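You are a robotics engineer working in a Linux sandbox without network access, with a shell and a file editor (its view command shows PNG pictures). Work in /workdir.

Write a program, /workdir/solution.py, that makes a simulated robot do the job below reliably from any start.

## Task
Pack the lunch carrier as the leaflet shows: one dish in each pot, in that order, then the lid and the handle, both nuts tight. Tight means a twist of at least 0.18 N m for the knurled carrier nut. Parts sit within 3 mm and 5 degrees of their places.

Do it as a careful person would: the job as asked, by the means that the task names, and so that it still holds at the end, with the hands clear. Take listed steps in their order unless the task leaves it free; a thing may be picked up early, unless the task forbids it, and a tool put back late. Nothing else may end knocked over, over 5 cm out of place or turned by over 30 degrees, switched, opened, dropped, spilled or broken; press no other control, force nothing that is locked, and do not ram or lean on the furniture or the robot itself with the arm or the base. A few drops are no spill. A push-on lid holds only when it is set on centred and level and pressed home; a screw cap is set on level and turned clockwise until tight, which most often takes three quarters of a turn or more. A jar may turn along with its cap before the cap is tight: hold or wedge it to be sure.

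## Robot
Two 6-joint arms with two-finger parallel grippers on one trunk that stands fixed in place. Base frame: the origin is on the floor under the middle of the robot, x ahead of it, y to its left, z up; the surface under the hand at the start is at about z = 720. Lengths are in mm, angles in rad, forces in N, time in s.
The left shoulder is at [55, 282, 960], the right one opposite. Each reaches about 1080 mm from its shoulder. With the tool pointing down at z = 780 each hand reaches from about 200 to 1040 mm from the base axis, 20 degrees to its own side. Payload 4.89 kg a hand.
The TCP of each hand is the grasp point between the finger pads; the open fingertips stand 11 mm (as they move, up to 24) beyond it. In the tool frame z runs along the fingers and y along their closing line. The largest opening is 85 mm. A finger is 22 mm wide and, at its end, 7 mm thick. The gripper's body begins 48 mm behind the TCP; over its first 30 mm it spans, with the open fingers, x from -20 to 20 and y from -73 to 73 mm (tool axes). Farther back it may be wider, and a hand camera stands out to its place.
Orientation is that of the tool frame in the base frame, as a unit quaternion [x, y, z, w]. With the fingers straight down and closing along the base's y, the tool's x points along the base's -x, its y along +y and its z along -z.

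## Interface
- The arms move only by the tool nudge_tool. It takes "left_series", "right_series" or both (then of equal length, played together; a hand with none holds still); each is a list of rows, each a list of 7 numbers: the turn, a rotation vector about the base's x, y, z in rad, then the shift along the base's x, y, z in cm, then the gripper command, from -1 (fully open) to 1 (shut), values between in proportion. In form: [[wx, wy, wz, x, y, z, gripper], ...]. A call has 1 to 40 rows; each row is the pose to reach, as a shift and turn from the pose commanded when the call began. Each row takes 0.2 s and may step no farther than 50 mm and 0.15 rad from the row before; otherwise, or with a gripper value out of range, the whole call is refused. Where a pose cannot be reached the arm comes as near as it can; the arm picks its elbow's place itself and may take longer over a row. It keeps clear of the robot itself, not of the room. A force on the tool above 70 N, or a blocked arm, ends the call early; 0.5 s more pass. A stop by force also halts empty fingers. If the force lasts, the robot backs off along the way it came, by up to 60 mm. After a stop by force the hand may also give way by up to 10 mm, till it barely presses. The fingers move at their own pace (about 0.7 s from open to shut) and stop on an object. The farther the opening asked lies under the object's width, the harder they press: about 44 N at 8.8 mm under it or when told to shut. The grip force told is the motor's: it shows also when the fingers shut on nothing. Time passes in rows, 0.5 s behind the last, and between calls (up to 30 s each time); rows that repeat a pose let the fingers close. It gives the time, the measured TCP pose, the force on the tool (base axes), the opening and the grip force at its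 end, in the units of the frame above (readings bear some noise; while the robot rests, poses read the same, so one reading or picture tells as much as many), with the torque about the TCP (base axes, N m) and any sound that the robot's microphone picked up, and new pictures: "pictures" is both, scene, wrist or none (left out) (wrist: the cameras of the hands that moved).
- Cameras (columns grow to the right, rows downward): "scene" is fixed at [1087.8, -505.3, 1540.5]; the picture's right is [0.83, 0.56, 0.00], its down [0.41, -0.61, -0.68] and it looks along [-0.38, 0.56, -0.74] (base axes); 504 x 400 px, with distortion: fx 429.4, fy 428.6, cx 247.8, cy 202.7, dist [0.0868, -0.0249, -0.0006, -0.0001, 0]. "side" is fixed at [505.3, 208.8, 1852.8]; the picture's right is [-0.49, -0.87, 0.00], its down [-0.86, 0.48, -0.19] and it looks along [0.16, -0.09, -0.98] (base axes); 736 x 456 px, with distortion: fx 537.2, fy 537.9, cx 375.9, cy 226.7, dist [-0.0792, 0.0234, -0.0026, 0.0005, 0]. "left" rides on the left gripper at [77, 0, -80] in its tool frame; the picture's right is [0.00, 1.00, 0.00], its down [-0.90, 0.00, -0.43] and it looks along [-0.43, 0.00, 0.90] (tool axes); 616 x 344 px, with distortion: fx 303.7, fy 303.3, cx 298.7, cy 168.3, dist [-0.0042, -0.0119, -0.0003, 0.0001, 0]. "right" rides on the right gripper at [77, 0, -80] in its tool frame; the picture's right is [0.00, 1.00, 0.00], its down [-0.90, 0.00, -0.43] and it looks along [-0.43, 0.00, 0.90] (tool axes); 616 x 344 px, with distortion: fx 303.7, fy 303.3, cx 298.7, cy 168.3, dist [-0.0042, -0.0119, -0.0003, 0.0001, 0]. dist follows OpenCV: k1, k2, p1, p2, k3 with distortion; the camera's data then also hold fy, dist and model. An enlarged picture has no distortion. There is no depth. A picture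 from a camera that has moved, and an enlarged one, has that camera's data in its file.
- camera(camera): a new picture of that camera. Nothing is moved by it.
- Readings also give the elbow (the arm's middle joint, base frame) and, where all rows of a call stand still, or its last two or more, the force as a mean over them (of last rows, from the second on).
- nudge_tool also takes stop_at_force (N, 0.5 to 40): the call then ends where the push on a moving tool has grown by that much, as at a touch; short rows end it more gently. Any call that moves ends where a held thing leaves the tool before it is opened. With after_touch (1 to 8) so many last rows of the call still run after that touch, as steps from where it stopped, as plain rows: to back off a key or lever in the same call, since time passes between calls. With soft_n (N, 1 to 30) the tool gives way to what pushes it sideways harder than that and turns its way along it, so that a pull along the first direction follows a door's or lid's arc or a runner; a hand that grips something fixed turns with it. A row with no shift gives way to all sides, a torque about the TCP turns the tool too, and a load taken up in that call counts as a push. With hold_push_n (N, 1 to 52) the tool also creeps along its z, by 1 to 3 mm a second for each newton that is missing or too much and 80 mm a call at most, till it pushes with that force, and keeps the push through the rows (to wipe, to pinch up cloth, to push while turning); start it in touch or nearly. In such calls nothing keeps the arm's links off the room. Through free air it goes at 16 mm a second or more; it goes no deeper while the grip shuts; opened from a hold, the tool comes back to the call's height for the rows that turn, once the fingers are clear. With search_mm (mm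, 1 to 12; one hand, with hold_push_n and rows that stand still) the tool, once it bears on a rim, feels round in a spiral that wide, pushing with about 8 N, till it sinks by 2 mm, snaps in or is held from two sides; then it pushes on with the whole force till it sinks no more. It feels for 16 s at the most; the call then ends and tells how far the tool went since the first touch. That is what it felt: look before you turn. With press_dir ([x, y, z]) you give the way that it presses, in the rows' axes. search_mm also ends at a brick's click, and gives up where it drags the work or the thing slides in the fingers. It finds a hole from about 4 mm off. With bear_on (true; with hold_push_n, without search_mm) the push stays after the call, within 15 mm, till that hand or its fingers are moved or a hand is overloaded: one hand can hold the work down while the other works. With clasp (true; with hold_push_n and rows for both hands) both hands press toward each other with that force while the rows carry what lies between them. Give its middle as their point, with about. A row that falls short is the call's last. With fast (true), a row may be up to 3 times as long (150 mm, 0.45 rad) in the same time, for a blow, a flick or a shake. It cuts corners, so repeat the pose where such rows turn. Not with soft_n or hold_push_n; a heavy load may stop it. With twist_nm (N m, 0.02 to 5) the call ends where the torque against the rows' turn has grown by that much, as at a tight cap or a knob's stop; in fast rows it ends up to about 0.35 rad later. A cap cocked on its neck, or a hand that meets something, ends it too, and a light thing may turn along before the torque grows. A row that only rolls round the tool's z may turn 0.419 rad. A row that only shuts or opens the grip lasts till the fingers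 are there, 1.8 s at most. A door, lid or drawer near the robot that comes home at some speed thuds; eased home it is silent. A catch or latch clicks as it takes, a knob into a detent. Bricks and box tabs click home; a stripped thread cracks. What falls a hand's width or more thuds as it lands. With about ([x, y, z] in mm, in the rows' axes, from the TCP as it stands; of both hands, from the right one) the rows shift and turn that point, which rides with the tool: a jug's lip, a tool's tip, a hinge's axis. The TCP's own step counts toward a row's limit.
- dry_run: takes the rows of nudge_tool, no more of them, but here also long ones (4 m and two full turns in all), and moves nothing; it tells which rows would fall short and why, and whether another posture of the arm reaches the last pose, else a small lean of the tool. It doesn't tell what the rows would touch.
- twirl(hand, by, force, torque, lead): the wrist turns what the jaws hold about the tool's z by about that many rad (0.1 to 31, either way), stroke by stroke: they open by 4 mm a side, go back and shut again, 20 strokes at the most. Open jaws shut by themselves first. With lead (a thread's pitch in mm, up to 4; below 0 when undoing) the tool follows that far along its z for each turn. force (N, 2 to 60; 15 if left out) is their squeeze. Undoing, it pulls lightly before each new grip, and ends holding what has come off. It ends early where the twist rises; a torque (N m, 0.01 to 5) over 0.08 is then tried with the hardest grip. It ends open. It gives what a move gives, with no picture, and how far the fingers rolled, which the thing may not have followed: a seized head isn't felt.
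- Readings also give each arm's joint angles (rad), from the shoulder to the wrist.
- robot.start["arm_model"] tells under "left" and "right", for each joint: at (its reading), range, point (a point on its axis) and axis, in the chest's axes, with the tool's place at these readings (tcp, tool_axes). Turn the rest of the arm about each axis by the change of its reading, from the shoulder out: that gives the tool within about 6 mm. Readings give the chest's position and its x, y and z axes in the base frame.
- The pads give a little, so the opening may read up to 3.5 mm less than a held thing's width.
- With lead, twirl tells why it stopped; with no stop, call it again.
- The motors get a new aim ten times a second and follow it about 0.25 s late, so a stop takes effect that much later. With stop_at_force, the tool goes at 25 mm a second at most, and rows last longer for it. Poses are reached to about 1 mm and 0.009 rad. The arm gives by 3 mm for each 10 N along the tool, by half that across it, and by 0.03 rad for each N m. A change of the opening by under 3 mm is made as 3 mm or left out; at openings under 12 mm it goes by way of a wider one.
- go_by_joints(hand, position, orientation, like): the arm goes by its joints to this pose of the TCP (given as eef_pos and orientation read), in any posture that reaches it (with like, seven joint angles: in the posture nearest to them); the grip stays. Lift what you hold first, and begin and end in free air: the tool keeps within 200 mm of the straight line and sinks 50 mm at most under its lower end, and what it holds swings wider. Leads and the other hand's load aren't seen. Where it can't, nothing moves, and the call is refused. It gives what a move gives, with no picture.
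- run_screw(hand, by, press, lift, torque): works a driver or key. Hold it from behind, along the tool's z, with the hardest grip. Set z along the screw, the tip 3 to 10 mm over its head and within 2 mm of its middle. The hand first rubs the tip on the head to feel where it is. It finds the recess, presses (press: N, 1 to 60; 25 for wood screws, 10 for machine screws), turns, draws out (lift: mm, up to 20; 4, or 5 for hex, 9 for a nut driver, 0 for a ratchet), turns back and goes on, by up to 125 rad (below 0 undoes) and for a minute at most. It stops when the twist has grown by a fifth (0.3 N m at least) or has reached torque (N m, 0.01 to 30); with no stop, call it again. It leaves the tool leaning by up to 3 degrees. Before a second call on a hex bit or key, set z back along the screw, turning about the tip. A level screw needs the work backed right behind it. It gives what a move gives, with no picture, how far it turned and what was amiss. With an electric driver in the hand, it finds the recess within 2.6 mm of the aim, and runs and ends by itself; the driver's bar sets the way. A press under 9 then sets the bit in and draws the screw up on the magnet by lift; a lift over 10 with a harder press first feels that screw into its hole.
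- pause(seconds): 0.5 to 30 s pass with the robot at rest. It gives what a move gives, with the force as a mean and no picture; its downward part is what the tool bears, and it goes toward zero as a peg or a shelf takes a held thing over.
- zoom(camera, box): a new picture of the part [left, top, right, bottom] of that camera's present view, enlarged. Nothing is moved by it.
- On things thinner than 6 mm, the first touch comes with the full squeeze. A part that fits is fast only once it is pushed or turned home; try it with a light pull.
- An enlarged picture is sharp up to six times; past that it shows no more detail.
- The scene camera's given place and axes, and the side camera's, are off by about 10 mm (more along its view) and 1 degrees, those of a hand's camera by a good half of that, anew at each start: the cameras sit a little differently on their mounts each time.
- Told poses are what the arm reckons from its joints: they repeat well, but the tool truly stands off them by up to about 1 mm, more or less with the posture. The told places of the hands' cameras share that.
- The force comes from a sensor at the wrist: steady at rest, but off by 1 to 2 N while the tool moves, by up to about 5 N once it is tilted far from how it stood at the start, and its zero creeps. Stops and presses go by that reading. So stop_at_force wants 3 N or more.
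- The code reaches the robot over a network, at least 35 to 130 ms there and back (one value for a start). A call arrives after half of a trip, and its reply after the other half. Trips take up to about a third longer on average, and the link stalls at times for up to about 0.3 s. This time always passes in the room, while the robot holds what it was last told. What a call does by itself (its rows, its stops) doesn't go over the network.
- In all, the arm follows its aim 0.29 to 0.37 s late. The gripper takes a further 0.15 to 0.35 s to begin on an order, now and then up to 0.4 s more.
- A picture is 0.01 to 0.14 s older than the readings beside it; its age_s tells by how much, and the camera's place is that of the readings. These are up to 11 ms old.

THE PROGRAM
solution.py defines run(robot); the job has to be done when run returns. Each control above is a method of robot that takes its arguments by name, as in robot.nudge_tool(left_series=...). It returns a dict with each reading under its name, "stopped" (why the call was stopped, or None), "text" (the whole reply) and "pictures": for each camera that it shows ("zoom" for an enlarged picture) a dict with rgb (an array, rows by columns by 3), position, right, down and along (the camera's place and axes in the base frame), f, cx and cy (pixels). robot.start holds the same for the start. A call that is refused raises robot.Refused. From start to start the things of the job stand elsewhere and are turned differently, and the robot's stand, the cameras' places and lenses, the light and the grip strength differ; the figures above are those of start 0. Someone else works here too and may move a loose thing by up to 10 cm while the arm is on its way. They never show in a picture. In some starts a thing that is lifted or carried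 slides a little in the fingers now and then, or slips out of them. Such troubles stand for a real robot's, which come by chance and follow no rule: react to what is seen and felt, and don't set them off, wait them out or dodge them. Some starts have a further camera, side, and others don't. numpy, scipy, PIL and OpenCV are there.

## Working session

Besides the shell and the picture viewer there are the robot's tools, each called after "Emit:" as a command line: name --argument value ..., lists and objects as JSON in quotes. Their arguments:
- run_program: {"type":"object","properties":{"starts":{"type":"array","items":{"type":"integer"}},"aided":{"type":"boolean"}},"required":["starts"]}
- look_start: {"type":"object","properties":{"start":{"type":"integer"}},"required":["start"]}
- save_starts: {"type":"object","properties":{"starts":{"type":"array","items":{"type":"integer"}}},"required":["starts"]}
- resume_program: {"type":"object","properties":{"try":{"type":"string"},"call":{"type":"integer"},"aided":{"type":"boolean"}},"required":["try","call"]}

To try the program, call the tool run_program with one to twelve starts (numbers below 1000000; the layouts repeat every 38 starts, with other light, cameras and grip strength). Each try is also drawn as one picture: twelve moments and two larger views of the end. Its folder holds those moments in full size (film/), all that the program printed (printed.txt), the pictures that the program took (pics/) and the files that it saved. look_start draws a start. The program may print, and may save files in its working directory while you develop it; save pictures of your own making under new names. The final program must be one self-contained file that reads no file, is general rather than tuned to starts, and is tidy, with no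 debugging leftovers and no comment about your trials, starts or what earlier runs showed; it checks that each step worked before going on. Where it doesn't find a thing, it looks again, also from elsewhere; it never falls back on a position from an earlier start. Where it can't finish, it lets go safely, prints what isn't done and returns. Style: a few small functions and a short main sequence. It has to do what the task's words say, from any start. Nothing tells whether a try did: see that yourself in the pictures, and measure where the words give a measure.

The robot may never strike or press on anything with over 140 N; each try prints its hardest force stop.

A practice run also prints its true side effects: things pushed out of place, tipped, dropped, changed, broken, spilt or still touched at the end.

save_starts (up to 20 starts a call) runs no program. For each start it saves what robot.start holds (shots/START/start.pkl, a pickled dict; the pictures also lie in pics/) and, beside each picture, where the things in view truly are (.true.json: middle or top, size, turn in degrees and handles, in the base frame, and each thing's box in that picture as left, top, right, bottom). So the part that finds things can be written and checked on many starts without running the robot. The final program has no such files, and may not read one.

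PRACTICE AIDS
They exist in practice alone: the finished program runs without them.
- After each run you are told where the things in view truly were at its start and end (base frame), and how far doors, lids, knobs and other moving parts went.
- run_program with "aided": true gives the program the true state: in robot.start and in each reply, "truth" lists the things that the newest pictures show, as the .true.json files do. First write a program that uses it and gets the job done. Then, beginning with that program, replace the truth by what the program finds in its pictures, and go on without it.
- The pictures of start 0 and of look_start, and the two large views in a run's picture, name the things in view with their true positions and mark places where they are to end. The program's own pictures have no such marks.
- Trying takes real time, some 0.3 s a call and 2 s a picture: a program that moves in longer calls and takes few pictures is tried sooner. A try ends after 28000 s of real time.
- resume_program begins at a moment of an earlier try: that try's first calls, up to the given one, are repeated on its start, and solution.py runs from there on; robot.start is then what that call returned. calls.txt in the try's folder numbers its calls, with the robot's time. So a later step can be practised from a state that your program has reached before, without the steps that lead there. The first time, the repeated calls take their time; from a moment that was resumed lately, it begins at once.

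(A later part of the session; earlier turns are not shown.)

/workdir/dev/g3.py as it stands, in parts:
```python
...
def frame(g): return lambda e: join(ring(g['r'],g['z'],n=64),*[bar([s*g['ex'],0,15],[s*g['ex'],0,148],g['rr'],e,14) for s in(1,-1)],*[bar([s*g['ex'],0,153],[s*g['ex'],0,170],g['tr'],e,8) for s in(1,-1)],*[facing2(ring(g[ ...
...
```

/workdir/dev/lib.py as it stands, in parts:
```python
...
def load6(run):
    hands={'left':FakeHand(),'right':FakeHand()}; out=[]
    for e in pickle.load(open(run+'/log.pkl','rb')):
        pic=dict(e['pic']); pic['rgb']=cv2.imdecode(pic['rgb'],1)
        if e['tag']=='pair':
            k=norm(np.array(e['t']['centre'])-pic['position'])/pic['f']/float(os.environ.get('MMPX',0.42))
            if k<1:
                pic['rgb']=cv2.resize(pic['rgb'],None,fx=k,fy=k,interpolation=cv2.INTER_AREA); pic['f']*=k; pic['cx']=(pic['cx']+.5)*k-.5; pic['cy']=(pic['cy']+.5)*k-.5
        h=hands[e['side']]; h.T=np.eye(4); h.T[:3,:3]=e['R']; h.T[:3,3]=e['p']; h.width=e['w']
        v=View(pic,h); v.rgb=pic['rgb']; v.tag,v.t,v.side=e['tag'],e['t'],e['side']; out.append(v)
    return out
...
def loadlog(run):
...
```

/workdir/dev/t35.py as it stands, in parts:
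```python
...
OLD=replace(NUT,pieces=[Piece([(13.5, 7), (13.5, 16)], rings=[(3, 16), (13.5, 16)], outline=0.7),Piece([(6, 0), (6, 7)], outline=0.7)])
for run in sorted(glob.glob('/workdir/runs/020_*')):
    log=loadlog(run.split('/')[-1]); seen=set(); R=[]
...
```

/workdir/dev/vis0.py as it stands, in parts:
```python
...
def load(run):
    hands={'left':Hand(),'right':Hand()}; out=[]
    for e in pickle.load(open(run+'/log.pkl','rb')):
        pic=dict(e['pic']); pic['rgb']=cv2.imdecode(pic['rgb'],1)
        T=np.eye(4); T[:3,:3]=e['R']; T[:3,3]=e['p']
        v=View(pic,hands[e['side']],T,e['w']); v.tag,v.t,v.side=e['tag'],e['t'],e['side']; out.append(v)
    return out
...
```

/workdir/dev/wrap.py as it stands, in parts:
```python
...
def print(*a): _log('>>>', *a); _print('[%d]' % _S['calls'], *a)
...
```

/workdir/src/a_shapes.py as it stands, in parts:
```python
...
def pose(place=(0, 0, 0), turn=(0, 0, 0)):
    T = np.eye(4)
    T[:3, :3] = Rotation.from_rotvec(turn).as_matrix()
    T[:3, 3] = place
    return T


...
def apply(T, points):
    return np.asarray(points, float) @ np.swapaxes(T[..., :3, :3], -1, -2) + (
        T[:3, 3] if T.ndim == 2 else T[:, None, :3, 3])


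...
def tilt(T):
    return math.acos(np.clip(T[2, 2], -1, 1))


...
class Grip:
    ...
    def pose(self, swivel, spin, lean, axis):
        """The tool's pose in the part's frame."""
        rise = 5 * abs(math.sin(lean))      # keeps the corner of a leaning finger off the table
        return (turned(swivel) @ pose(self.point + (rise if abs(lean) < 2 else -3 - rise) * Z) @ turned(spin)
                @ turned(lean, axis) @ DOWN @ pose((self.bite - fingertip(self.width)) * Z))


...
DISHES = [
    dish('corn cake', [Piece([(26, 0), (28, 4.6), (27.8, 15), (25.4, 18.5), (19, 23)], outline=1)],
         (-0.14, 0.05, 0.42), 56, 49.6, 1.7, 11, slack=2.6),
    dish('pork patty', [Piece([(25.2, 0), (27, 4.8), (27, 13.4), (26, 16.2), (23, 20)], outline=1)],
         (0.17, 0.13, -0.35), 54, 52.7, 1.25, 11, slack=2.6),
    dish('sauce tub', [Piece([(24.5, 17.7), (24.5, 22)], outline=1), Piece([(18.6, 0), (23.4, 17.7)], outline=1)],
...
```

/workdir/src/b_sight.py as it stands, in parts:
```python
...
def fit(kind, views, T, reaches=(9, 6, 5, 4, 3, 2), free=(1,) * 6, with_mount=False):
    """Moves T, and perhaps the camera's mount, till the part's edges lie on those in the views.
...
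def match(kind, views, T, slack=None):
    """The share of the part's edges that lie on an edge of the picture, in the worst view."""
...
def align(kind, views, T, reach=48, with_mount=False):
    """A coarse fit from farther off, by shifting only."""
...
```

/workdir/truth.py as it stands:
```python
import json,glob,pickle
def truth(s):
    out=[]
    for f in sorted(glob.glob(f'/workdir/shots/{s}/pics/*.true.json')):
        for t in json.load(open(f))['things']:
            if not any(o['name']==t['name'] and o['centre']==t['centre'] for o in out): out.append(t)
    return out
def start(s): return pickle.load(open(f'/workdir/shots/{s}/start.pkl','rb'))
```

```bash
cd /workdir && for r in runs/032_* runs/030_*; do awk -v r=${r:5} '/PLAN/{k=$0; sub(/.*PLAN /,"",k); k=substr(k,1,4)} /   load/{ if (k ~ /corn|pork|sauc|flan/) {s=$0; sub(/.*\] w/,"w",s); sub(/frame d.*\] \| /,"| ",s); gsub(/  +/," ",s); print r, k, substr(s,1,110)} }' $r/log.txt; done; for r in 037 038 039 040; do echo == $r; cut -c1-200 runs/${r}_start196/printed.txt | head -40; done
```

```text
032_start191 corn w 49.3 2.2 d [0. 0. 0.] [-0. 0. -0.] | [0.4 0.3 0.7] yaw 0.0 tilt 0.1 | [ 0.8 0.1 -0.8] yaw 0.1 tilt 0.0
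032_start191 pork w 48.0 1.7 d [0. 0. 0.] [-0. 0. -0.] | [ 0.2 -0. -1.5] yaw 0.0 tilt 0.1 | [ 0.9 0.3 -1.5] yaw 0.1 tilt 0.0
032_start191 pork w 48.3 1.6 d [ 0. -0. 0.] [0. 0. 0.] | [-0.3 -0.5 -1.6] yaw 0.0 tilt 0.0 | [ 0.9 0.4 -0.6] yaw 0.6 tilt 0.0
032_start193 corn w 49.6 2.5 d [-0. -0. 0.] [-0. -0. 0.] | [1.3 0.7 1.5] yaw 0.0 tilt 0.0 | [1.6 0.4 0.7] yaw 0.2 tilt 0.0
032_start193 pork w 51.1 3.0 d [-0. 0. 0.] [ 0. -0. 0.] | [ 0.2 1.3 -2.4] yaw 0.0 tilt 0.1 | [ 0.6 0.7 -1.5] yaw 0.8 tilt 0.0
032_start193 sauc w 47.2 2.7 d [-0. 0. 0.] [-0. -0. 0.] | [ 0.8 0.4 -0.6] yaw 0.0 tilt 0.3 | [1.8 0.6 0.5] yaw 0.3 tilt 0.0
032_start193 flan w 47.5 3.3 d [0. 0. 0.] [ 0. 0. -0.] | [ 0.6 -0.2 -1.3] yaw 0.0 tilt -0.6 | [ 0.5 0.2 -1.3] yaw 0.8 tilt 0.0
032_start194 corn w 47.3 1.9 d [2.25 0. 1.84] [ 0. 0. -0.] | [-2.6 -1.9 -0.1] yaw 0.0 tilt 0.2 | [-0.9 -0.7 0.7] yaw 0.0 tilt 0.
032_start194 corn w 47.3 2.1 d [-0. 0. 0.] [-0. -0. -0.] | [ 0.9 -1. -0. ] yaw 0.0 tilt 0.3 | [ 0.1 -0.4 -0.6] yaw 0.3 tilt 0.0
032_start195 corn w 49.1 1.3 d [0. 0. 0.] [-0. 0. -0.] | [-0.3 0.8 1.1] yaw 0.0 tilt 0.2 | [-0.9 0.5 0.2] yaw 0.1 tilt 0.0
032_start195 pork w 51.6 1.3 d [ 0. -0. 0.] [ 0. -0. 0.] | [-1. 0.3 -1. ] yaw 0.0 tilt 0.1 | [-0.6 0.1 -0.6] yaw 0.2 tilt 0.0
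032_start195 sauc w 47.5 2.1 d [ 0. -0. 0.] [ 0. -0. 0.] | [ 0.2 0.4 -0.6] yaw 0.0 tilt 0.1 | [-0.5 0.4 -0.9] yaw 0.3 tilt 0.0
032_start195 flan w 46.7 2.1 d [-0. -0. -0.] [ 0. -0. -0.] | [-1. 0.1 -0.7] yaw 0.0 tilt 0.3 | [-1.2 0.6 -0.5] yaw 0.2 tilt 0.0
032_start196 corn w 48.9 1.7 d [ 0. -0. -0.] [-0. 0. -0.] | [0.4 0.5 1.5] yaw 0.0 tilt -4.8 | [ 0.8 -0.2 -0.5] yaw -0.1 tilt 0.0
032_start196 pork w 50.7 1.1 d [-0. -0. 0.] [-0. 0. 0.] | [-0.4 -1. -0.3] yaw 0.0 tilt -6.8 | [0.7 0.3 0.2] yaw -0.3 tilt 0.0
032_start196 sauc w 48.0 2.2 d [-0. 0. 0.] [-0. -0. -0.] | [ 0.5 0.4 -0.8] yaw 0.0 tilt 0.2 | [ 1.8 0.3 -0.7] yaw -0.7 tilt 0.0
032_start196 flan w 44.4 1.1 d [-0. 0. 0.] [ 0. 0. -0.] | [-0.6 -0.4 -0.6] yaw 0.0 tilt 0.4 | [0.6 0.1 0.3] yaw 0.4 tilt 0.0
032_start197 corn w 49.6 2.5 d [3.23 0. 2.78] [ 0. 0. -0.] | [-0.3 -0.4 -0.6] yaw 0.0 tilt 0.4 | [ 0.6 -0.6 0.3] yaw -0.2 tilt 0
032_start197 pork w 51.8 2.1 d [0. 0. 0.] [-0. 0. -0.] | [ 1.5 -0. -1.2] yaw 0.0 tilt 0.1 | [ 1.1 -0.9 -0.6] yaw -0.0 tilt 0.0
032_start197 sauc w 48.0 2.3 d [0. 0. 0.] [ 0. 0. -0.] | [ 0.7 0. -1.9] yaw 0.0 tilt 0.3 | [ 0.4 -0.7 0.1] yaw -0.1 tilt 0.0
032_start197 flan w 47.4 3.3 d [ 0. -0. 0.] [ 0. 0. -0.] | [ 0.9 -0.7 -0.4] yaw 0.0 tilt 0.4 | [ 0.9 -1.1 -0.1] yaw -0.1 tilt 0.
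032_start198 corn w 49.1 2.2 d [0. 0. 0.] [ 0. -0. -0.] | [1. 0.1 0.2] yaw 0.0 tilt -0.7 | [ 1. 0.7 -0.3] yaw 0.2 tilt 0.0
032_start198 pork w 52.1 1.2 d [0. 0. 0.] [ 0. -0. 0.] | [ 0.5 0.6 -1.4] yaw 0.0 tilt 0.5 | [ 1.2 0.5 -0.3] yaw 0.2 tilt 0.0
032_start198 sauc w 47.5 3.1 d [-0. 0. 0.] [ 0. -0. -0.] | [-0.2 -1. -1.7] yaw 0.0 tilt 0.2 | [ 0.1 -0.3 -0.1] yaw 0.1 tilt 0.0
032_start198 flan w 47.2 2.0 d [ 0. 0. -0.] [ 0. -0. -0.] | [ 0.4 -0.7 -1.2] yaw 0.0 tilt 0.3 | [ 0.1 0.3 -0.2] yaw 0.0 tilt 0.0
032_start206 corn w 49.7 2.3 d [2.05 0. 1.57] [ 0. 0. -0.] | [-0.5 -1.3 0.1] yaw 0.0 tilt -2.2 | [ 0.4 0.7 -0.9] yaw 0.0 tilt 0.
032_start206 pork w 52.3 1.4 d [-0. 0. 0.] [-0. -0. 0.] | [-0.2 -0.7 -2.5] yaw 0.0 tilt 0.4 | [-0. -1.3 -1.2] yaw -0.5 tilt 0.0
032_start206 sauc w 48.0 1.4 d [0. 0. 0.] [0. 0. 0.] | [-0.4 0.3 -1.4] yaw 0.0 tilt 0.2 | [ 0.7 0.4 -0.8] yaw -0.3 tilt 0.0
032_start206 flan w 47.3 1.6 d [0. 0. 0.] [-0. -0. 0.] | [ 0.2 -0.9 2.2] yaw 0.0 tilt -6.8 | [-0.2 -0.9 -1.4] yaw -0.5 tilt 0.0
032_start208 corn w 48.7 1.5 d [ 0. 0. -0.] [-0. -0. -0.] | [ 0.4 -1.1 1.6] yaw 0.0 tilt 0.3 | [0.5 0.4 0.3] yaw 0.5 tilt 0.0
032_start215 corn w 50.2 2.1 d [-0. 0. 0.] [ 0. -0. -0.] | [0.4 0.1 2.1] yaw 0.0 tilt 0.3 | [0.7 1.5 1.3] yaw 0.4 tilt 0.0
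032_start215 pork w 51.5 2.0 d [0. 0. 0.] [ 0. 0. -0.] | [ 0.3 1.6 -0.7] yaw 0.0 tilt 0.2 | [0.8 1.8 0.9] yaw 0.5 tilt 0.0
032_start215 sauc w 47.9 2.4 d [ 0. -0. -0.] [ 0. -0. 0.] | [-0. 0.7 -2.4] yaw 0.0 tilt -0.9 | [ 0.9 0.7 -0.2] yaw 0.2 tilt 0.0
032_start215 flan w 47.9 2.6 d [ 0. -0. 0.] [-0. -0. -0.] | [0.7 1.2 0.8] yaw 0.0 tilt 0.2 | [0.4 1.6 0.7] yaw 0.3 tilt 0.0
032_start221 corn w 50.5 1.9 d [ 0. -0. 0.] [-0. -0. 0.] | [0.7 0.7 0.8] yaw 0.0 tilt 0.1 | [-0.1 0.6 -0.7] yaw 0.2 tilt 0.0
032_start221 pork w 52.1 1.6 d [0. 0. 0.] [ 0. -0. -0.] | [ 0.6 0.7 -1. ] yaw 0.0 tilt 0.5 | [ 0.1 0.8 -0. ] yaw 0.1 tilt 0.0
032_start221 sauc w 47.5 2.8 d [ 0. -0. 0.] [ 0. 0. -0.] | [0.1 1.1 0.1] yaw 0.0 tilt -0.7 | [-0. 0.5 -0.2] yaw 0.1 tilt 0.0
032_start221 flan w 47.9 2.2 d [0. 0. 0.] [-0. -0. -0.] | [ 0.9 0.1 -0.3] yaw 0.0 tilt 0.4 | [ 0.2 0.7 -0.1] yaw 0.1 tilt 0.0
032_start222 corn w 49.2 2.5 d [ 0. -0. 0.] [0. 0. 0.] | [-1.3 0.3 0.8] yaw 0.0 tilt -0.5 | [-0.7 0. -1.1] yaw 0.6 tilt 0.0
032_start222 pork w 52.0 1.8 d [0. 0. 0.] [-0. -0. 0.] | [-0.5 0.1 -2.4] yaw 0.0 tilt 0.3 | [-1.5 -0.1 -1.1] yaw 0.5 tilt 0.0
032_start222 sauc w 48.4 3.5 d [0. 0. 0.] [-0. -0. 0.] | [-1.1 -0.1 -1.7] yaw 0.0 tilt -3.7 | [-0.9 -0. -1.2] yaw 0.6 tilt 0.0
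032_start222 flan w 47.2 2.7 d [-0. -0. 0.] [-0. 0. 0.] | [-1.4 -0.2 -0.5] yaw 0.0 tilt 0.4 | [-1. -0. -1.] yaw 0.5 tilt 0.0
030_start71 corn w 49.7 1.9 d [1.26 0. 1.04] [-0. 0. -0.] | [-0.7 0.5 -0.6] yaw 0.0 tilt 0.0 | [ 0.4 -0.4 -0.2] yaw -0.2 tilt 0
030_start71 corn w 49.1 1.8 d [ 1.44 -0. 1.21] [-0. -0. 0.] | [-1.2 -1.1 -1. ] yaw 0.0 tilt 0.4 | [ 0.2 -0.2 -0.3] yaw 0.1 tilt
030_start71 pork w 52.0 2.3 d [-0.22 -0. -0.17] [ 0. 0. -0.] | [-0.1 0.3 -0.6] yaw 0.0 tilt 0.3 | [ 0.2 -0.7 0.5] yaw 0.5 tilt 
030_start71 sauc w 48.0 3.6 d [-0.14 0. -0.12] [-0. -0. 0.] | [ 0.2 0.7 -1.5] yaw 0.0 tilt -0.8 | [ 0.1 -0.3 -0.5] yaw 0.2 tilt
030_start71 flan w 46.8 1.6 d [-0.32 -0. -0.23] [ 0. -0. -0.] | [ 0.2 0.4 -0. ] yaw 0.0 tilt 0.3 | [-0.5 -0.9 0.4] yaw -0.3 til
030_start73 corn w 50.4 2.1 d [1.1 0. 0.92] [ 0. -0. 0.] | [ 0.5 0.2 -0.1] yaw 0.0 tilt 0.0 | [ 0.8 0.4 -0.1] yaw 0.4 tilt 0.0
030_start73 pork w 52.1 0.9 d [ 0.7 -0. 0.58] [-0. 0. 0.] | [ 1.3 0.9 -0.4] yaw 0.0 tilt 0.4 | [0.2 0.7 0. ] yaw 0.5 tilt 0.0
030_start73 sauc w 48.1 3.0 d [0.08 0. 0.06] [ 0. -0. 0.] | [ 0.8 1.6 -0.9] yaw 0.0 tilt 0.3 | [0.5 0.8 1. ] yaw 0.2 tilt 0.0
030_start73 flan w 48.1 2.1 d [-0.21 0. -0.17] [-0. 0. 0.] | [ 0.3 -0.4 2.9] yaw 0.0 tilt -4.9 | [1. 0.2 0.7] yaw 0.4 tilt 0.0
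== 037
[13] corn cake [ 685.89 -342.17  732.18] tilt 2.580956827951785e-08 zero 0.6 stretch 518.4263946191033
[40] wedge 53 52.8 16.5:1.2/0.0 15.0:1.0/0.0 13.5:1.0/0.1 12.0:0.8/0.2 10.5:1.1/0.0 9.0:0.7/0.3 7.5:1.2/0.4 6.0:1.4/0.9 4.5:1.4/1.0 3.0:1.8/0.9 1.5:1.7/0.8 0.0:2.3/1.6
[43]    dent 0.1 [ 684.97 -342.66  732.18]
[62] wedge 51 51.6 16.5:0.1/0.0 15.0:0.5/0.1 13.5:0.7/0.1 12.0:0.8/0.2 10.5:0.9/0.4 9.0:2.3/1.1 7.5:3.6/1.5 6.0:7.1/2.5
[65]    dent -0.1 [ 683.55 -341.38  732.18]
[80] wedge 49.6 50.1 16.5:-0.7/0.1 15.0:-0.1/0.2 13.5:0.1/0.1 12.0:0.9/0.3 10.5:2.5/0.8 9.0:5.1/1.9
[83]    dent 0.2 [ 682.59 -342.01  732.18]
[96] flan [ 745.8  -432.59  733.98] tilt 1.4901161193847656e-08 zero 0.5 stretch 574.7432473656365
[335] steps 7.5/2.9! 7.5/3.2! 8.1/3.0! 7.1/1.1! 8.6/2.3 8.9/2.1 8.3/1.9 6.5/0.8!
[335] one 6.0/2.0 6.0/2.3 6.3/2.1 6.5/1.4 6.5/1.0! 7.7/1.6 7.1/1.2 8.6/1.8
[335] near 7.2/3.1 8.4/4.1 8.7/3.8 6.2/0.8! 7.4/1.6 8.6/2.0 8.6/1.8 7.1/1.2
[335] two 7.5/3.0 6.3/2.2 6.3/1.0!(2.2) 8.3/1.9 6.5/0.6! 7.1/1.0 7.1/1.3 7.1/0.8
[335] W 51.8
[335] END 566 s
== 038
[13] flan [ 745.24 -432.96  733.87] tilt 0.0 zero 0.4 stretch 574.0895645316272
[36] scissor 49 0.5 50.7 26:0.6/0.0 24:0.6/0.1 22:1.6/0.5 20:2.1/0.7 19:2.5/0.9 17:3.0/1.2 15:6.0/3.8 13:8.5/4.5
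[49]    shake [5.  0.1 0. ] slide [-0.8 -2.9 -0.2]
[54]    dent -0.2 [ 745.41 -433.29  733.87]
[66] flan [ 733.29 -434.31  734.36] tilt 0.0 zero 0.7 stretch 562.3298047796636
[109] scissor 48 -0.7 47.1 30:0.2/0.0 28:0.6/0.0 27:1.1/0.8 25:0.9/0.7 23:1.4/1.2 21:0.9/1.1 19:1.9/1.2 18:1.4/0.9 16:1.6/1.6 r-0.6:-0.2/0.1 r-0.5:0.3/0.0 r-0.3:-0.2/0.1 r-0.2:0.0/0.1 r-0.1:0.0/0.0 r0
[112]    dent 0.2 [ 733.75 -434.5   734.36]
[125] corn cake [ 685.6  -342.46  731.43] tilt 1.4901161193847656e-08 zero 0.1 stretch 517.6174262203706
[166] scissor 51 0.6 50.7 26:1.7/0.1 24:1.0/0.1 22:1.4/0.1 20:1.3/0.1 18:1.5/0.1 17:1.9/0.5 15:1.7/0.4 13:2.1/1.2 r0.5:0.2/0.1 r0.4:1.4/0.8 r0.3:0.7/0.4 r0.2:0.2/0.7 r0.1:0.7/0.7 r0.0:0.2/1.0 d11:1.3/
[184]    shake [1.2 1.1 0.8] slide [-5.4  0.2 -4.3]
[188]    dent -0.0 [ 684.24 -341.78  731.43]
[188] END 393 s
== 039
[13] flan [ 745.28 -433.03  733.85] tilt 0.0 zero 0.3 stretch 574.1098593656609
[81] one 6.3/2.5 6.3/2.5 8.4/4.0 6.3/2.5 6.4/2.5
[81] near 6.9/2.6 6.3/1.1!(2.4) 8.7/4.7 6.9/1.4!(1.7) 6.7/1.2!(2.1)
[81] far 6.0/2.2 8.4/4.2 6.3/2.2 5.8/2.4 6.1/1.4(1.4)
[81] W 46.4
[94] corn cake [ 685.77 -342.02  732.  ] tilt 0.0 zero 0.4 stretch 518.0369210847554
[170] one 5.9/1.7 6.5/2.1!(0.8) 8.6/3.2 6.2/1.1!(2.7) 5.9/3.3 6.2/1.8!(1.9)
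[170] near 5.9/0.8(1.4) 6.0/1.9!(0.7) 6.2/2.1 7.4/4.8 7.1/3.5
[170] far 6.6/1.7!(1.3) 8.3/3.7 6.5/1.9 5.9/2.8 6.2/2.0
[170] W 47.2
[170] END 367 s
== 040
[13] flan [ 745.01 -432.79  734.08] tilt 2.580956827951785e-08 zero 0.5 stretch 574.0694754787487
[39] flan 4.5 w 48.3 F 1.85 [1.8 1.5] slide [ 0.3 -0.1] dent 0.0 [ 744.69 -433.07]
[65] flan 4.5 w 49.5 F 1.42 [0.7  1.12] slide [0.1 0. ] dent 0.1 [ 744.08 -432.54]
[91] flan 3.5 w 50.7 F 1.00 [0.6  0.75] slide [ 0.6 -0. ] dent 0.1 [ 743.57 -433.07]
[117] flan 3.5 w 49.5 F 1.60 [0.85 1.02] slide [-0.3  0.1] dent 0.1 [ 743.05 -433.92]
[143] flan 2.5 w 50.4 F 1.02 [0.9 0.8] slide [ 0.2 -1.5] dent 0.0 [ 743.45 -433.23]
[171] flan 2.5 w 51.6 F 0.47 [0.5  0.05] slide [-0.1 -3.8] dent 4.6 [ 743.68 -431.27]
[184] corn cake [ 686.4  -341.94  731.31] tilt 0.0 zero -0.2 stretch 518.4196338484666
[210] corn cake 4.5 w 51.6 F 1.05 [1.1  0.95] slide [ 0.2 -0.1] dent 0.2 [ 686.52 -342.23]
[236] corn cake 4.5 w 51.3 F 1.18 [1.4 1. ] slide [-0.2  0.2] dent 0.4 [ 685.93 -342.39]
[252] corn cake 3.5 w 52.5 F 1.10 [0.1] slide [-10.2] dent 0.2 [ 685.63 -342.4 ]
[268] corn cake 3.5 w 52.5 F 1.12 [0.05] slide [-11.4] dent 0.3 [ 685.85 -342.09]
[284] corn cake 2.5 w 53.7 F 0.98 [0.1] slide [-11.7] dent 0.0 [ 686.46 -341.91]
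[300] corn cake 2.5 w 53.7 F 0.97 [0.1] slide [-11.7] dent 0.2 [ 686.18 -341.79]
[316] corn cake 1.5 w 54.3 F 1.25 [0.05] slide [-11.9] dent 0.3 [ 685.48 -342.29]
[316] END 527 s
```

```bash
cd /workdir && cat > dev/t50.py <<'E'
from lib import *
for run in sorted(glob.glob('/workdir/runs/03[02]_*'))+sorted(glob.glob('/workdir/runs/020_*')):
    if not os.path.exists(run+'/log.pkl'): continue
    st=pickle.load(open(run+'/log.pkl','rb'))['states']
    if not st: continue
    out=[]; frame=None
    for e in loadlog(run.split('/')[-1]):
        k=e['K']
        fr=[t for t in e['truth'] if t['name'].endswith('frame')]
        if fr: frame=fr[0]
        if e['tag']!='rec' or k not in DISHES or e['t'] is None or frame is None or len(e['views'])!=2: continue
        c=np.array(e['t']['centre'])
        if norm(c[:2]-frame['centre'][:2])>40: continue
        vs=e['get']()
        z=730+6+34*DISHES.index(k)+6
        T0=pose((*e['T0'][:2,3],z))
        Ts=[fit(k,vs,s,free=(0,0,0,1,1,1)) for s in (T0,align(k,vs,T0))]
        T=max(Ts,key=lambda T:match(k,vs,T)); q=match(k,vs,T)
        m=lambda T:(apply(T,k.middle)-c).round(1)
        s='%s %4d %s old %.2f t%2.0f %s | level %.2f %.2f %s | true t%.0f off %.1f'%(run[-12:],e['n'],k.name[:4],e['score'],math.degrees(tilt(e['T'])),m(e['T']),q,match(k,vs,T,4),m(T),e['t']['tilt'],norm(c[:2]-frame['centre'][:2]))
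        if q<0.85 or tilt(e['T'])>0.05 or norm(m(T)[:2])>2: print(s,flush=True)
        else: out.append(q)
    print(run[-12:],'fine',len(out),flush=True)
E
PYTHONPATH=dev:$PYTHONPATH timeout 550 python dev/t50.py
```

```text
/030_start71  449 sauc old 0.81 t 3 [ 0.6 -0.5 -1.2] | level 0.76 0.96 [ 1.  -0.5 -1.7] | true t0 off 0.0
/030_start71 fine 5
/030_start73  487 flan old 0.79 t 0 [1.  0.6 0.3] | level 0.78 0.84 [1.  0.6 0.3] | true t0 off 2.0
/030_start73 fine 3
032_start191  311 pork old 0.75 t42 [-0.6 -1.9 -5.6] | level 0.51 0.68 [ 2.   0.3 -6.1] | true t0 off 1.0
032_start191  316 pork old 0.77 t41 [ 0.7 -1.6 -4.8] | level 0.60 0.67 [ 2.5  2.  -1.6] | true t0 off 1.0
032_start191  332 pork old 0.82 t42 [-0.1 -1.5 -5.4] | level 0.52 0.70 [ 2.1  0.3 -7.5] | true t0 off 1.0
032_start191  337 pork old 0.74 t40 [ 0.6 -1.4 -4.8] | level 0.57 0.65 [ 2.7  2.2 -2. ] | true t0 off 1.0
032_start191  534 pork old 0.77 t32 [-0.4  2.1 -3.8] | level 0.67 0.73 [-0.4  2.  -1.4] | true t0 off 1.0
032_start191  538 pork old 0.80 t45 [ 0.3  1.8 -4.8] | level 0.64 0.73 [ 0.4  1.6 -2.4] | true t0 off 1.0
032_start191  556 pork old 0.82 t45 [ 0.4  1.7 -4.7] | level 0.65 0.75 [ 0.4  1.6 -2.1] | true t0 off 1.0
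032_start191  561 pork old 0.69 t49 [ 0.2  1.6 -5. ] | level 0.63 0.69 [-0.1  2.3 -2.6] | true t0 off 1.0
032_start191 fine 1
032_start193  409 sauc old 0.80 t 0 [ 2.   0.1 -1.3] | level 0.78 0.97 [ 2.   0.1 -1.3] | true t0 off 2.2
032_start193 fine 3
032_start194  211 corn old 0.85 t30 [-1.4  0.8 -1.5] | level 0.71 0.80 [ 0.8 -1.1 -1.4] | true t0 off 2.2
032_start194  215 corn old 0.84 t31 [-1.5  0.9 -1.2] | level 0.77 0.83 [ 1.  -0.7 -1.6] | true t0 off 2.2
032_start194  353 corn old 0.74 t 0 [ 1.8 -0.2 -4.8] | level 0.78 0.84 [ 2.2 -0.3 -4.7] | true t0 off 1.0
032_start194  362 corn old 0.85 t14 [ 0.9 -0.9 -4.3] | level 0.79 0.86 [ 2.1 -1.  -3.3] | true t0 off 1.0
032_start194  379 corn old 0.87 t15 [ 0.7 -0.7 -4.9] | level 0.80 0.85 [ 1.9 -0.8 -3.7] | true t0 off 0.0
032_start194  387 corn old 0.78 t 0 [ 1.5 -0.8 -3.2] | level 0.79 0.83 [ 1.8 -0.9 -3. ] | true t0 off 0.0
032_start194  396 corn old 0.85 t13 [ 0.9 -0.  -6.2] | level 0.78 0.86 [ 2.  -0.3 -5.2] | true t0 off 0.0
032_start194  412 corn old 0.88 t14 [ 0.9 -0.8 -4.9] | level 0.80 0.86 [ 2.  -0.9 -3.8] | true t0 off 0.0
032_start194  420 corn old 0.85 t13 [ 0.4 -0.4 -4. ] | level 0.79 0.84 [ 1.6 -0.7 -3. ] | true t0 off 0.0
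032_start194  428 corn old 0.78 t 0 [ 1.4 -0.6 -3.6] | level 0.79 0.86 [ 1.6 -0.6 -3.5] | true t0 off 0.0
032_start194  436 corn old 0.76 t 0 [ 1.5 -0.7 -3.5] | level 0.79 0.86 [ 1.8 -0.8 -3.5] | true t0 off 0.0
032_start194 fine 0
032_start195  358 sauc old 0.81 t 4 [-0.9  0.3 -0.9] | level 0.63 0.92 [-0.2  0.6 -1.1] | true t0 off 1.0
032_start195  454 flan old 0.76 t 0 [-1.2  0.1 -0.7] | level 0.76 0.82 [-1.1  0.1 -0.8] | true t0 off 1.0
032_start195 fine 2
032_start196  575 flan old 0.71 t 2 [ 2.7  0.4 -4.9] | level 0.65 0.84 [ 2.2  0.4 -4.4] | true t0 off 2.0
032_start196  583 flan old 0.65 t 0 [ 2.3  0.3 -4.3] | level 0.65 0.83 [ 2.3  0.3 -4.4] | true t0 off 2.0
032_start196  600 flan old 0.65 t 0 [ 1.9  0.2 -3.8] | level 0.65 0.83 [ 1.9  0.2 -3.8] | true t0 off 2.0
032_start196  608 flan old 0.67 t 0 [ 2.3  0.3 -4.3] | level 0.66 0.84 [ 2.2  0.3 -4.3] | true t0 off 2.0
032_start196  646 flan old 0.00 t 0 [   2.5   -0.4 -114. ] | level 0.43 0.67 [ 4.5  1.1 -1.6] | true t0 off 2.2
032_start196  650 flan old 0.00 t 0 [   2.5   -0.4 -114. ] | level 0.58 0.74 [-0.5 -3.1  2.7] | true t0 off 2.2
032_start196  654 flan old 0.59 t11 [ 0.6 -3.8  3.4] | level 0.62 0.81 [ 2.5 -0.1 -4.5] | true t0 off 2.2
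032_start196  671 flan old 0.00 t 0 [ 108.6   29.4 -105.1] | level 0.00 0.00 [115.7  27.7   0. ] | true t0 off 2.2
032_start196  676 flan old 0.00 t 0 [  99.5  -46.5 -101.2] | level 0.00 0.00 [110.1 -41.8   0. ] | true t0 off 2.2
032_start196  681 flan old 0.17 t28 [  93.9  129.4 -113.8] | level 0.12 0.17 [ 97.9 159.4   6. ] | true t0 off 2.2
032_start196  686 flan old 0.00 t 0 [  77.7  -38.5 -103.7] | level 0.41 0.48 [ 76.3 -39.9   1.9] | true t0 off 2.2
032_start196  690 flan old 0.48 t 0 [-298.5 -292.7 -112.9] | level 0.38 0.56 [-310.4 -283.6   -0.7] | true t0 off 2.2
032_start196  707 flan old 0.00 t 0 [  78.8   20.1 -111.9] | level 0.00 0.00 [86.  14.2  0. ] | true t0 off 2.2
032_start196  711 flan old 0.11 t 0 [ 107.1  125.7 -111.7] | level 0.13 0.20 [ 77.4 128.1  17.4] | true t0 off 2.2
032_start196  716 flan old 0.00 t 0 [  75.2  -31.6 -108. ] | level 0.48 0.53 [ 75.7 -29.    3.1] | true t0 off 2.2
032_start196  721 flan old 0.15 t11 [ 102.5  139.  -111.8] | level 0.17 0.25 [102.3 162.1   1.2] | true t0 off 2.2
032_start196  725 flan old 0.00 t 0 [ 121.4   21.1 -124. ] | level 0.00 0.00 [113.3  23.3   0. ] | true t0 off 2.2
032_start196  740 flan old 0.00 t 0 [  62.2   -4.  -114. ] | level 0.37 0.47 [ 43.6 -11.6   9.8] | true t0 off 2.2
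032_start196  745 flan old 0.13 t 0 [  80.4  108.3 -152.6] | level 0.10 0.13 [ 54.8 132.1   2.8] | true t0 off 2.2
032_start196  750 flan old 0.00 t 0 [  62.1  -25.  -114.8] | level 0.26 0.39 [ 58.6 -19.6 -18.2] | true t0 off 2.2
032_start196  754 flan old 0.00 t 0 [  33.9  -13.3 -114. ] | level 0.35 0.46 [ 33.4 -13.    0.6] | true t0 off 2.2
032_start196  759 flan old 0.14 t 0 [  74.8  115.6 -141.9] | level 0.16 0.22 [ 75.1 125.2  17.9] | true t0 off 2.2
032_start196 fine 3
032_start197  176 corn old 1.00 t 0 [ 1.6 -1.4  0.7] | level 1.00 1.00 [ 1.6 -1.4  0.7] | true t0 off 1.0
032_start197  339 sauc old 0.84 t 3 [ 1.3 -1.3 -0.9] | level 0.77 0.99 [ 1.7 -1.2 -1.1] | true t0 off 1.0
032_start197 fine 2
032_start198 fine 4
032_start206  443 flan old 0.76 t 0 [-0.7 -0.2 -1. ] | level 0.78 0.92 [-0.7 -0.2 -1. ] | true t0 off 1.0
032_start206 fine 3
032_start208  219 corn old 0.89 t35 [-1.   0.3 -2.8] | level 0.76 0.91 [ 0.9  1.1 -1. ] | true t0 off 0.0
032_start208  227 corn old 0.88 t34 [-1.4  0.2 -2.4] | level 0.75 0.85 [ 1.1  1.6 -1.3] | true t0 off 0.0
032_start208  235 corn old 0.84 t33 [-1.3  0.4 -2.1] | level 0.73 0.90 [ 0.8  1.6 -0. ] | true t0 off 0.0
032_start208  243 corn old 0.89 t34 [-1.1  0.2 -2.4] | level 0.73 0.82 [ 1.3  1.7 -0.6] | true t0 off 0.0
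032_start208  251 corn old 0.88 t34 [-1.3  0.1 -2.1] | level 0.75 0.83 [ 1.2  1.6 -0.8] | true t0 off 0.0
032_start208  259 corn old 0.87 t34 [-1.4  0.2 -2.5] | level 0.75 0.84 [ 1.2  1.5 -1.3] | true t0 off 0.0
032_start208  267 corn old 0.85 t33 [-1.4  0.1 -2.3] | level 0.74 0.83 [ 0.9  1.7 -0.7] | true t0 off 0.0
032_start208  275 corn old 0.88 t35 [-1.4  0.2 -2.4] | level 0.76 0.85 [ 1.2  1.5 -1.4] | true t0 off 0.0
032_start208  283 corn old 0.86 t34 [-1.5  0.2 -2. ] | level 0.74 0.83 [ 1.   1.7 -0.8] | true t0 off 0.0
032_start208  291 corn old 0.89 t34 [-1.4  0.2 -2.2] | level 0.74 0.84 [ 1.1  1.5 -1. ] | true t0 off 0.0
032_start208  299 corn old 0.88 t34 [-1.3  0.2 -2.4] | level 0.73 0.85 [ 1.1  1.6 -1. ] | true t0 off 0.0
032_start208 fine 0
032_start215  352 sauc old 0.93 t 4 [ 0.1  0.6 -1.6] | level 0.85 0.98 [ 0.6  0.6 -2.1] | true t0 off 2.2
032_start215 fine 3
032_start221  351 sauc old 0.78 t 0 [ 1.5  0.  -1.3] | level 0.78 0.97 [ 1.5  0.  -1.3] | true t0 off 0.0
032_start221 fine 3
032_start222 fine 4
020_start122 fine 1
020_start130  410 sauc old 0.87 t 0 [ 1.4  2.2 -1.3] | level 0.87 0.98 [ 1.3  2.2 -1.3] | true t0 off 1.0
020_start130 fine 3
020_start133  271 pork old 0.98 t 4 [-0.  -0.9 -0.1] | level 0.96 0.99 [-0.1 -0.9 -0.6] | true t0 off 1.0
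020_start133  430 flan old 0.79 t 0 [-0.5 -0.8  0.1] | level 0.80 0.84 [-0.5 -0.8  0.1] | true t0 off 1.4
020_start133 fine 4
020_start135 fine 4
020_start138  334 sauc old 0.80 t 0 [ 0.8 -1.7 -1.2] | level 0.77 0.97 [ 0.9 -1.7 -1.2] | true t0 off 1.4
020_start138 fine 3
020_start139  178 corn old 0.96 t 3 [-0.3 -1.6  0.8] | level 0.97 0.99 [-0.3 -1.7  0.3] | true t0 off 1.4
020_start139 fine 0
020_start145 fine 1
020_start146  211 corn old 0.95 t 0 [ 1.7 -1.3  0.6] | level 0.99 1.00 [ 1.7 -1.3  0.6] | true t0 off 1.0
020_start146  290 pork old 0.96 t 0 [ 2.4 -1.3 -1.6] | level 0.99 1.00 [ 2.5 -1.3 -1.6] | true t0 off 1.0
020_start146  370 sauc old 0.74 t 0 [ 2.3 -1.7 -1.7] | level 0.73 0.97 [ 2.4 -1.6 -1.7] | true t0 off 1.0
020_start146  449 flan old 0.96 t 0 [ 1.8 -1.4 -0.6] | level 0.96 0.97 [ 1.8 -1.4 -0.6] | true t0 off 1.4
020_start146 fine 0
020_start147 fine 0
020_start149 fine 1
```

```bash
cd /workdir && tail -n 14 dev/x14.py; echo ------; tail -n 12 dev/x13.py; echo -----; tail -n 14 dev/x10.py; cat runs/036_start191/printed.txt | cut -c1-260
```

```text
                try: hand.go(pose(d) @ at)
                except Trouble: pass
            f.append(s.forces(4)); z.append(s.height(local))
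        if f[-1] < 0.2: hand.grip(s.kind.grip.wide)
        hand.go(at, step=2, touch=4); hand.play([(hand.T, s.kind.grip.wide)] * 4); hand.go(s.at, step=3)
        print(s.kind.name, tag, 'w %.1f F %.2f' % (w, f0), np.round(f, 2), 'slide', np.round(np.array(z[1:]) - z[0], 1), 'dent', s.dent(), s.part.T[:2, 3])
        return f[-1] > 0.2 or len(f) == 1
def _run(robot):
    lab = Lab(robot, 0, 'right', None); hand = lab.hand
    for index in (3, 0):
        lab.goto(index); W = lab.kind.grip.width
        for over in (4.5, 4.5, 3.5, 3.5, 2.5, 2.5, 1.5):
            hand.play([(lab.at, W + 4)] * 2); hand.play([(lab.at, W - over)] * 4)
            if not lab.carry(over): break
------
            f = s.forces(2); w = hand.width - W; out = '%.1f/%.1f%s' % (-w, f, flags)
            if flags or f < 1.5 or k == count - 1:
                hand.play([(s.at, W0 + 14)] * 4); d = s.dent()
                if d - (W0 - W) > 0.5: out += '(%.1f)' % (d - (W0 - W)); W = W0 - d
            res.setdefault(name, []).append(out)
            if W < W0 - floor: break
        for name in res: print(name, ' '.join(res[name]))
        print('W', W)
def _run(robot):
    lab = Lab(robot, 0, 'right', None); hand = lab.hand
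    lab.goto(3); lab.quick(dict(one=[4, -7], near=[0.5, -7], far=[14, -7]), 45)
    lab.goto(0); lab.quick(dict(one=[4, -6.5], near=[0.5, -6.5], far=[14, -6.5]), 36)
-----
        part = s.part; T0 = part.T; v = s.hand.look(); guess = s.hand.T @ inv(s.at) @ T0
        T = fit(s.kind, [v], align(s.kind, [v], guess, 24), free=(0, 0, 0, 1, 1, 1)); e = v.eye[:3, 3]; m = apply(guess, s.kind.middle)
        return (e + unit(apply(T, s.kind.middle) - e) * norm(m - e) - m).round(1)
    def off(s):
        s.hand.play([(s.hand.T, s.kind.grip.wide)] * 4); s.hand.go(s.at, step=3); print('   dent', s.dent(), s.part.T[:3, 3])
def _run(robot):
    lab = Lab(robot, 1, 'right', (745.3, -405.8, 733.1)); hand = lab.hand
    lab.wedge(51.5, [12, 8, 4, 2, 0, -1.5]); lab.shake(); lab.off()
    lab.goto(3)
    for gap in (52.5, 50, 47.5):
        lab.wedge(gap, np.arange(16.5, -0.1, -1.5)); lab.off()
    lab.goto(2)
    for gap in (48, 47.2):
        lab.wedge(gap, np.arange(18, -0.1, -1.5)); lab.off()
[1] zero 0.0
[16] wedge 51.5 52.5 12.0:0.6/0.0 8.0:0.4/0.7 4.0:1.5/1.4 2.0:2.4/1.9 0.0:2.8/2.8 -1.5:1.7/2.9
[34]    shake [2.9 2.4 2.5] slide [ 1.6 -0.7  1.3]
[38]    dent 0.3 [ 745.08 -406.6   733.1 ]
[50] flan [ 726.77 -311.85  733.85] tilt 0.0 zero 0.9 stretch 564.3765804612428
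[77] wedge 52.5 52.8 16.5:0.0/0.1 15.0:0.4/0.1 13.5:1.0/0.1 12.0:1.9/0.6 10.5:1.9/0.3 9.0:3.9/0.7 7.5:5.0/1.8 6.0:0.7/0.2 4.5:0.2/0.4 3.0:0.4/0.7 1.5:0.3/0.6 0.0:0.3/0.8
[80]    dent -0.1 [ 726.44 -313.06  733.85]
[95] wedge 50 49.9 16.5:0.4/0.0 15.0:0.5/0.0 13.5:1.4/0.5 12.0:2.5/0.5 10.5:4.4/0.4 9.0:7.4/1.7
[98]    dent 0.0 [ 726.29 -314.18  733.85]
[111] wedge 47.5 47.2 16.5:0.6/0.1 15.0:1.0/0.0 13.5:1.5/0.2 12.0:2.3/0.0 10.5:5.6/1.0
[114]    dent -0.0 [ 727.09 -314.49  733.85]
[127] sauce tub [ 806.43 -286.31  732.94] tilt 2.580956827951785e-08 zero 1.0 stretch 648.4451032757191
[156] wedge 48 48.0 18.0:0.0/0.2 16.5:0.0/0.1 15.0:0.1/0.1 13.5:1.1/1.5 12.0:1.3/1.1 10.5:1.0/0.7 9.0:0.6/0.2 7.5:0.5/0.7 6.0:0.8/0.7 4.5:0.6/0.9 3.0:0.5/0.4 1.5:0.5/0.3 0.0:0.0/0.5
[159]    dent -0.1 [ 806.63 -287.3   732.94]
[188] wedge 47.2 47.7 18.0:0.1/0.0 16.5:0.5/0.1 15.0:1.0/0.1 13.5:3.5/2.2 12.0:3.0/3.7 10.5:3.0/4.1 9.0:3.6/3.5 7.5:3.3/3.8 6.0:3.6/2.7 4.5:3.3/3.4 3.0:3.6/2.9 1.5:3.5/3.1 0.0:2.9/2.8
[191]    dent 0.1 [ 806.01 -287.04  732.94]
[191] END 628 s
```

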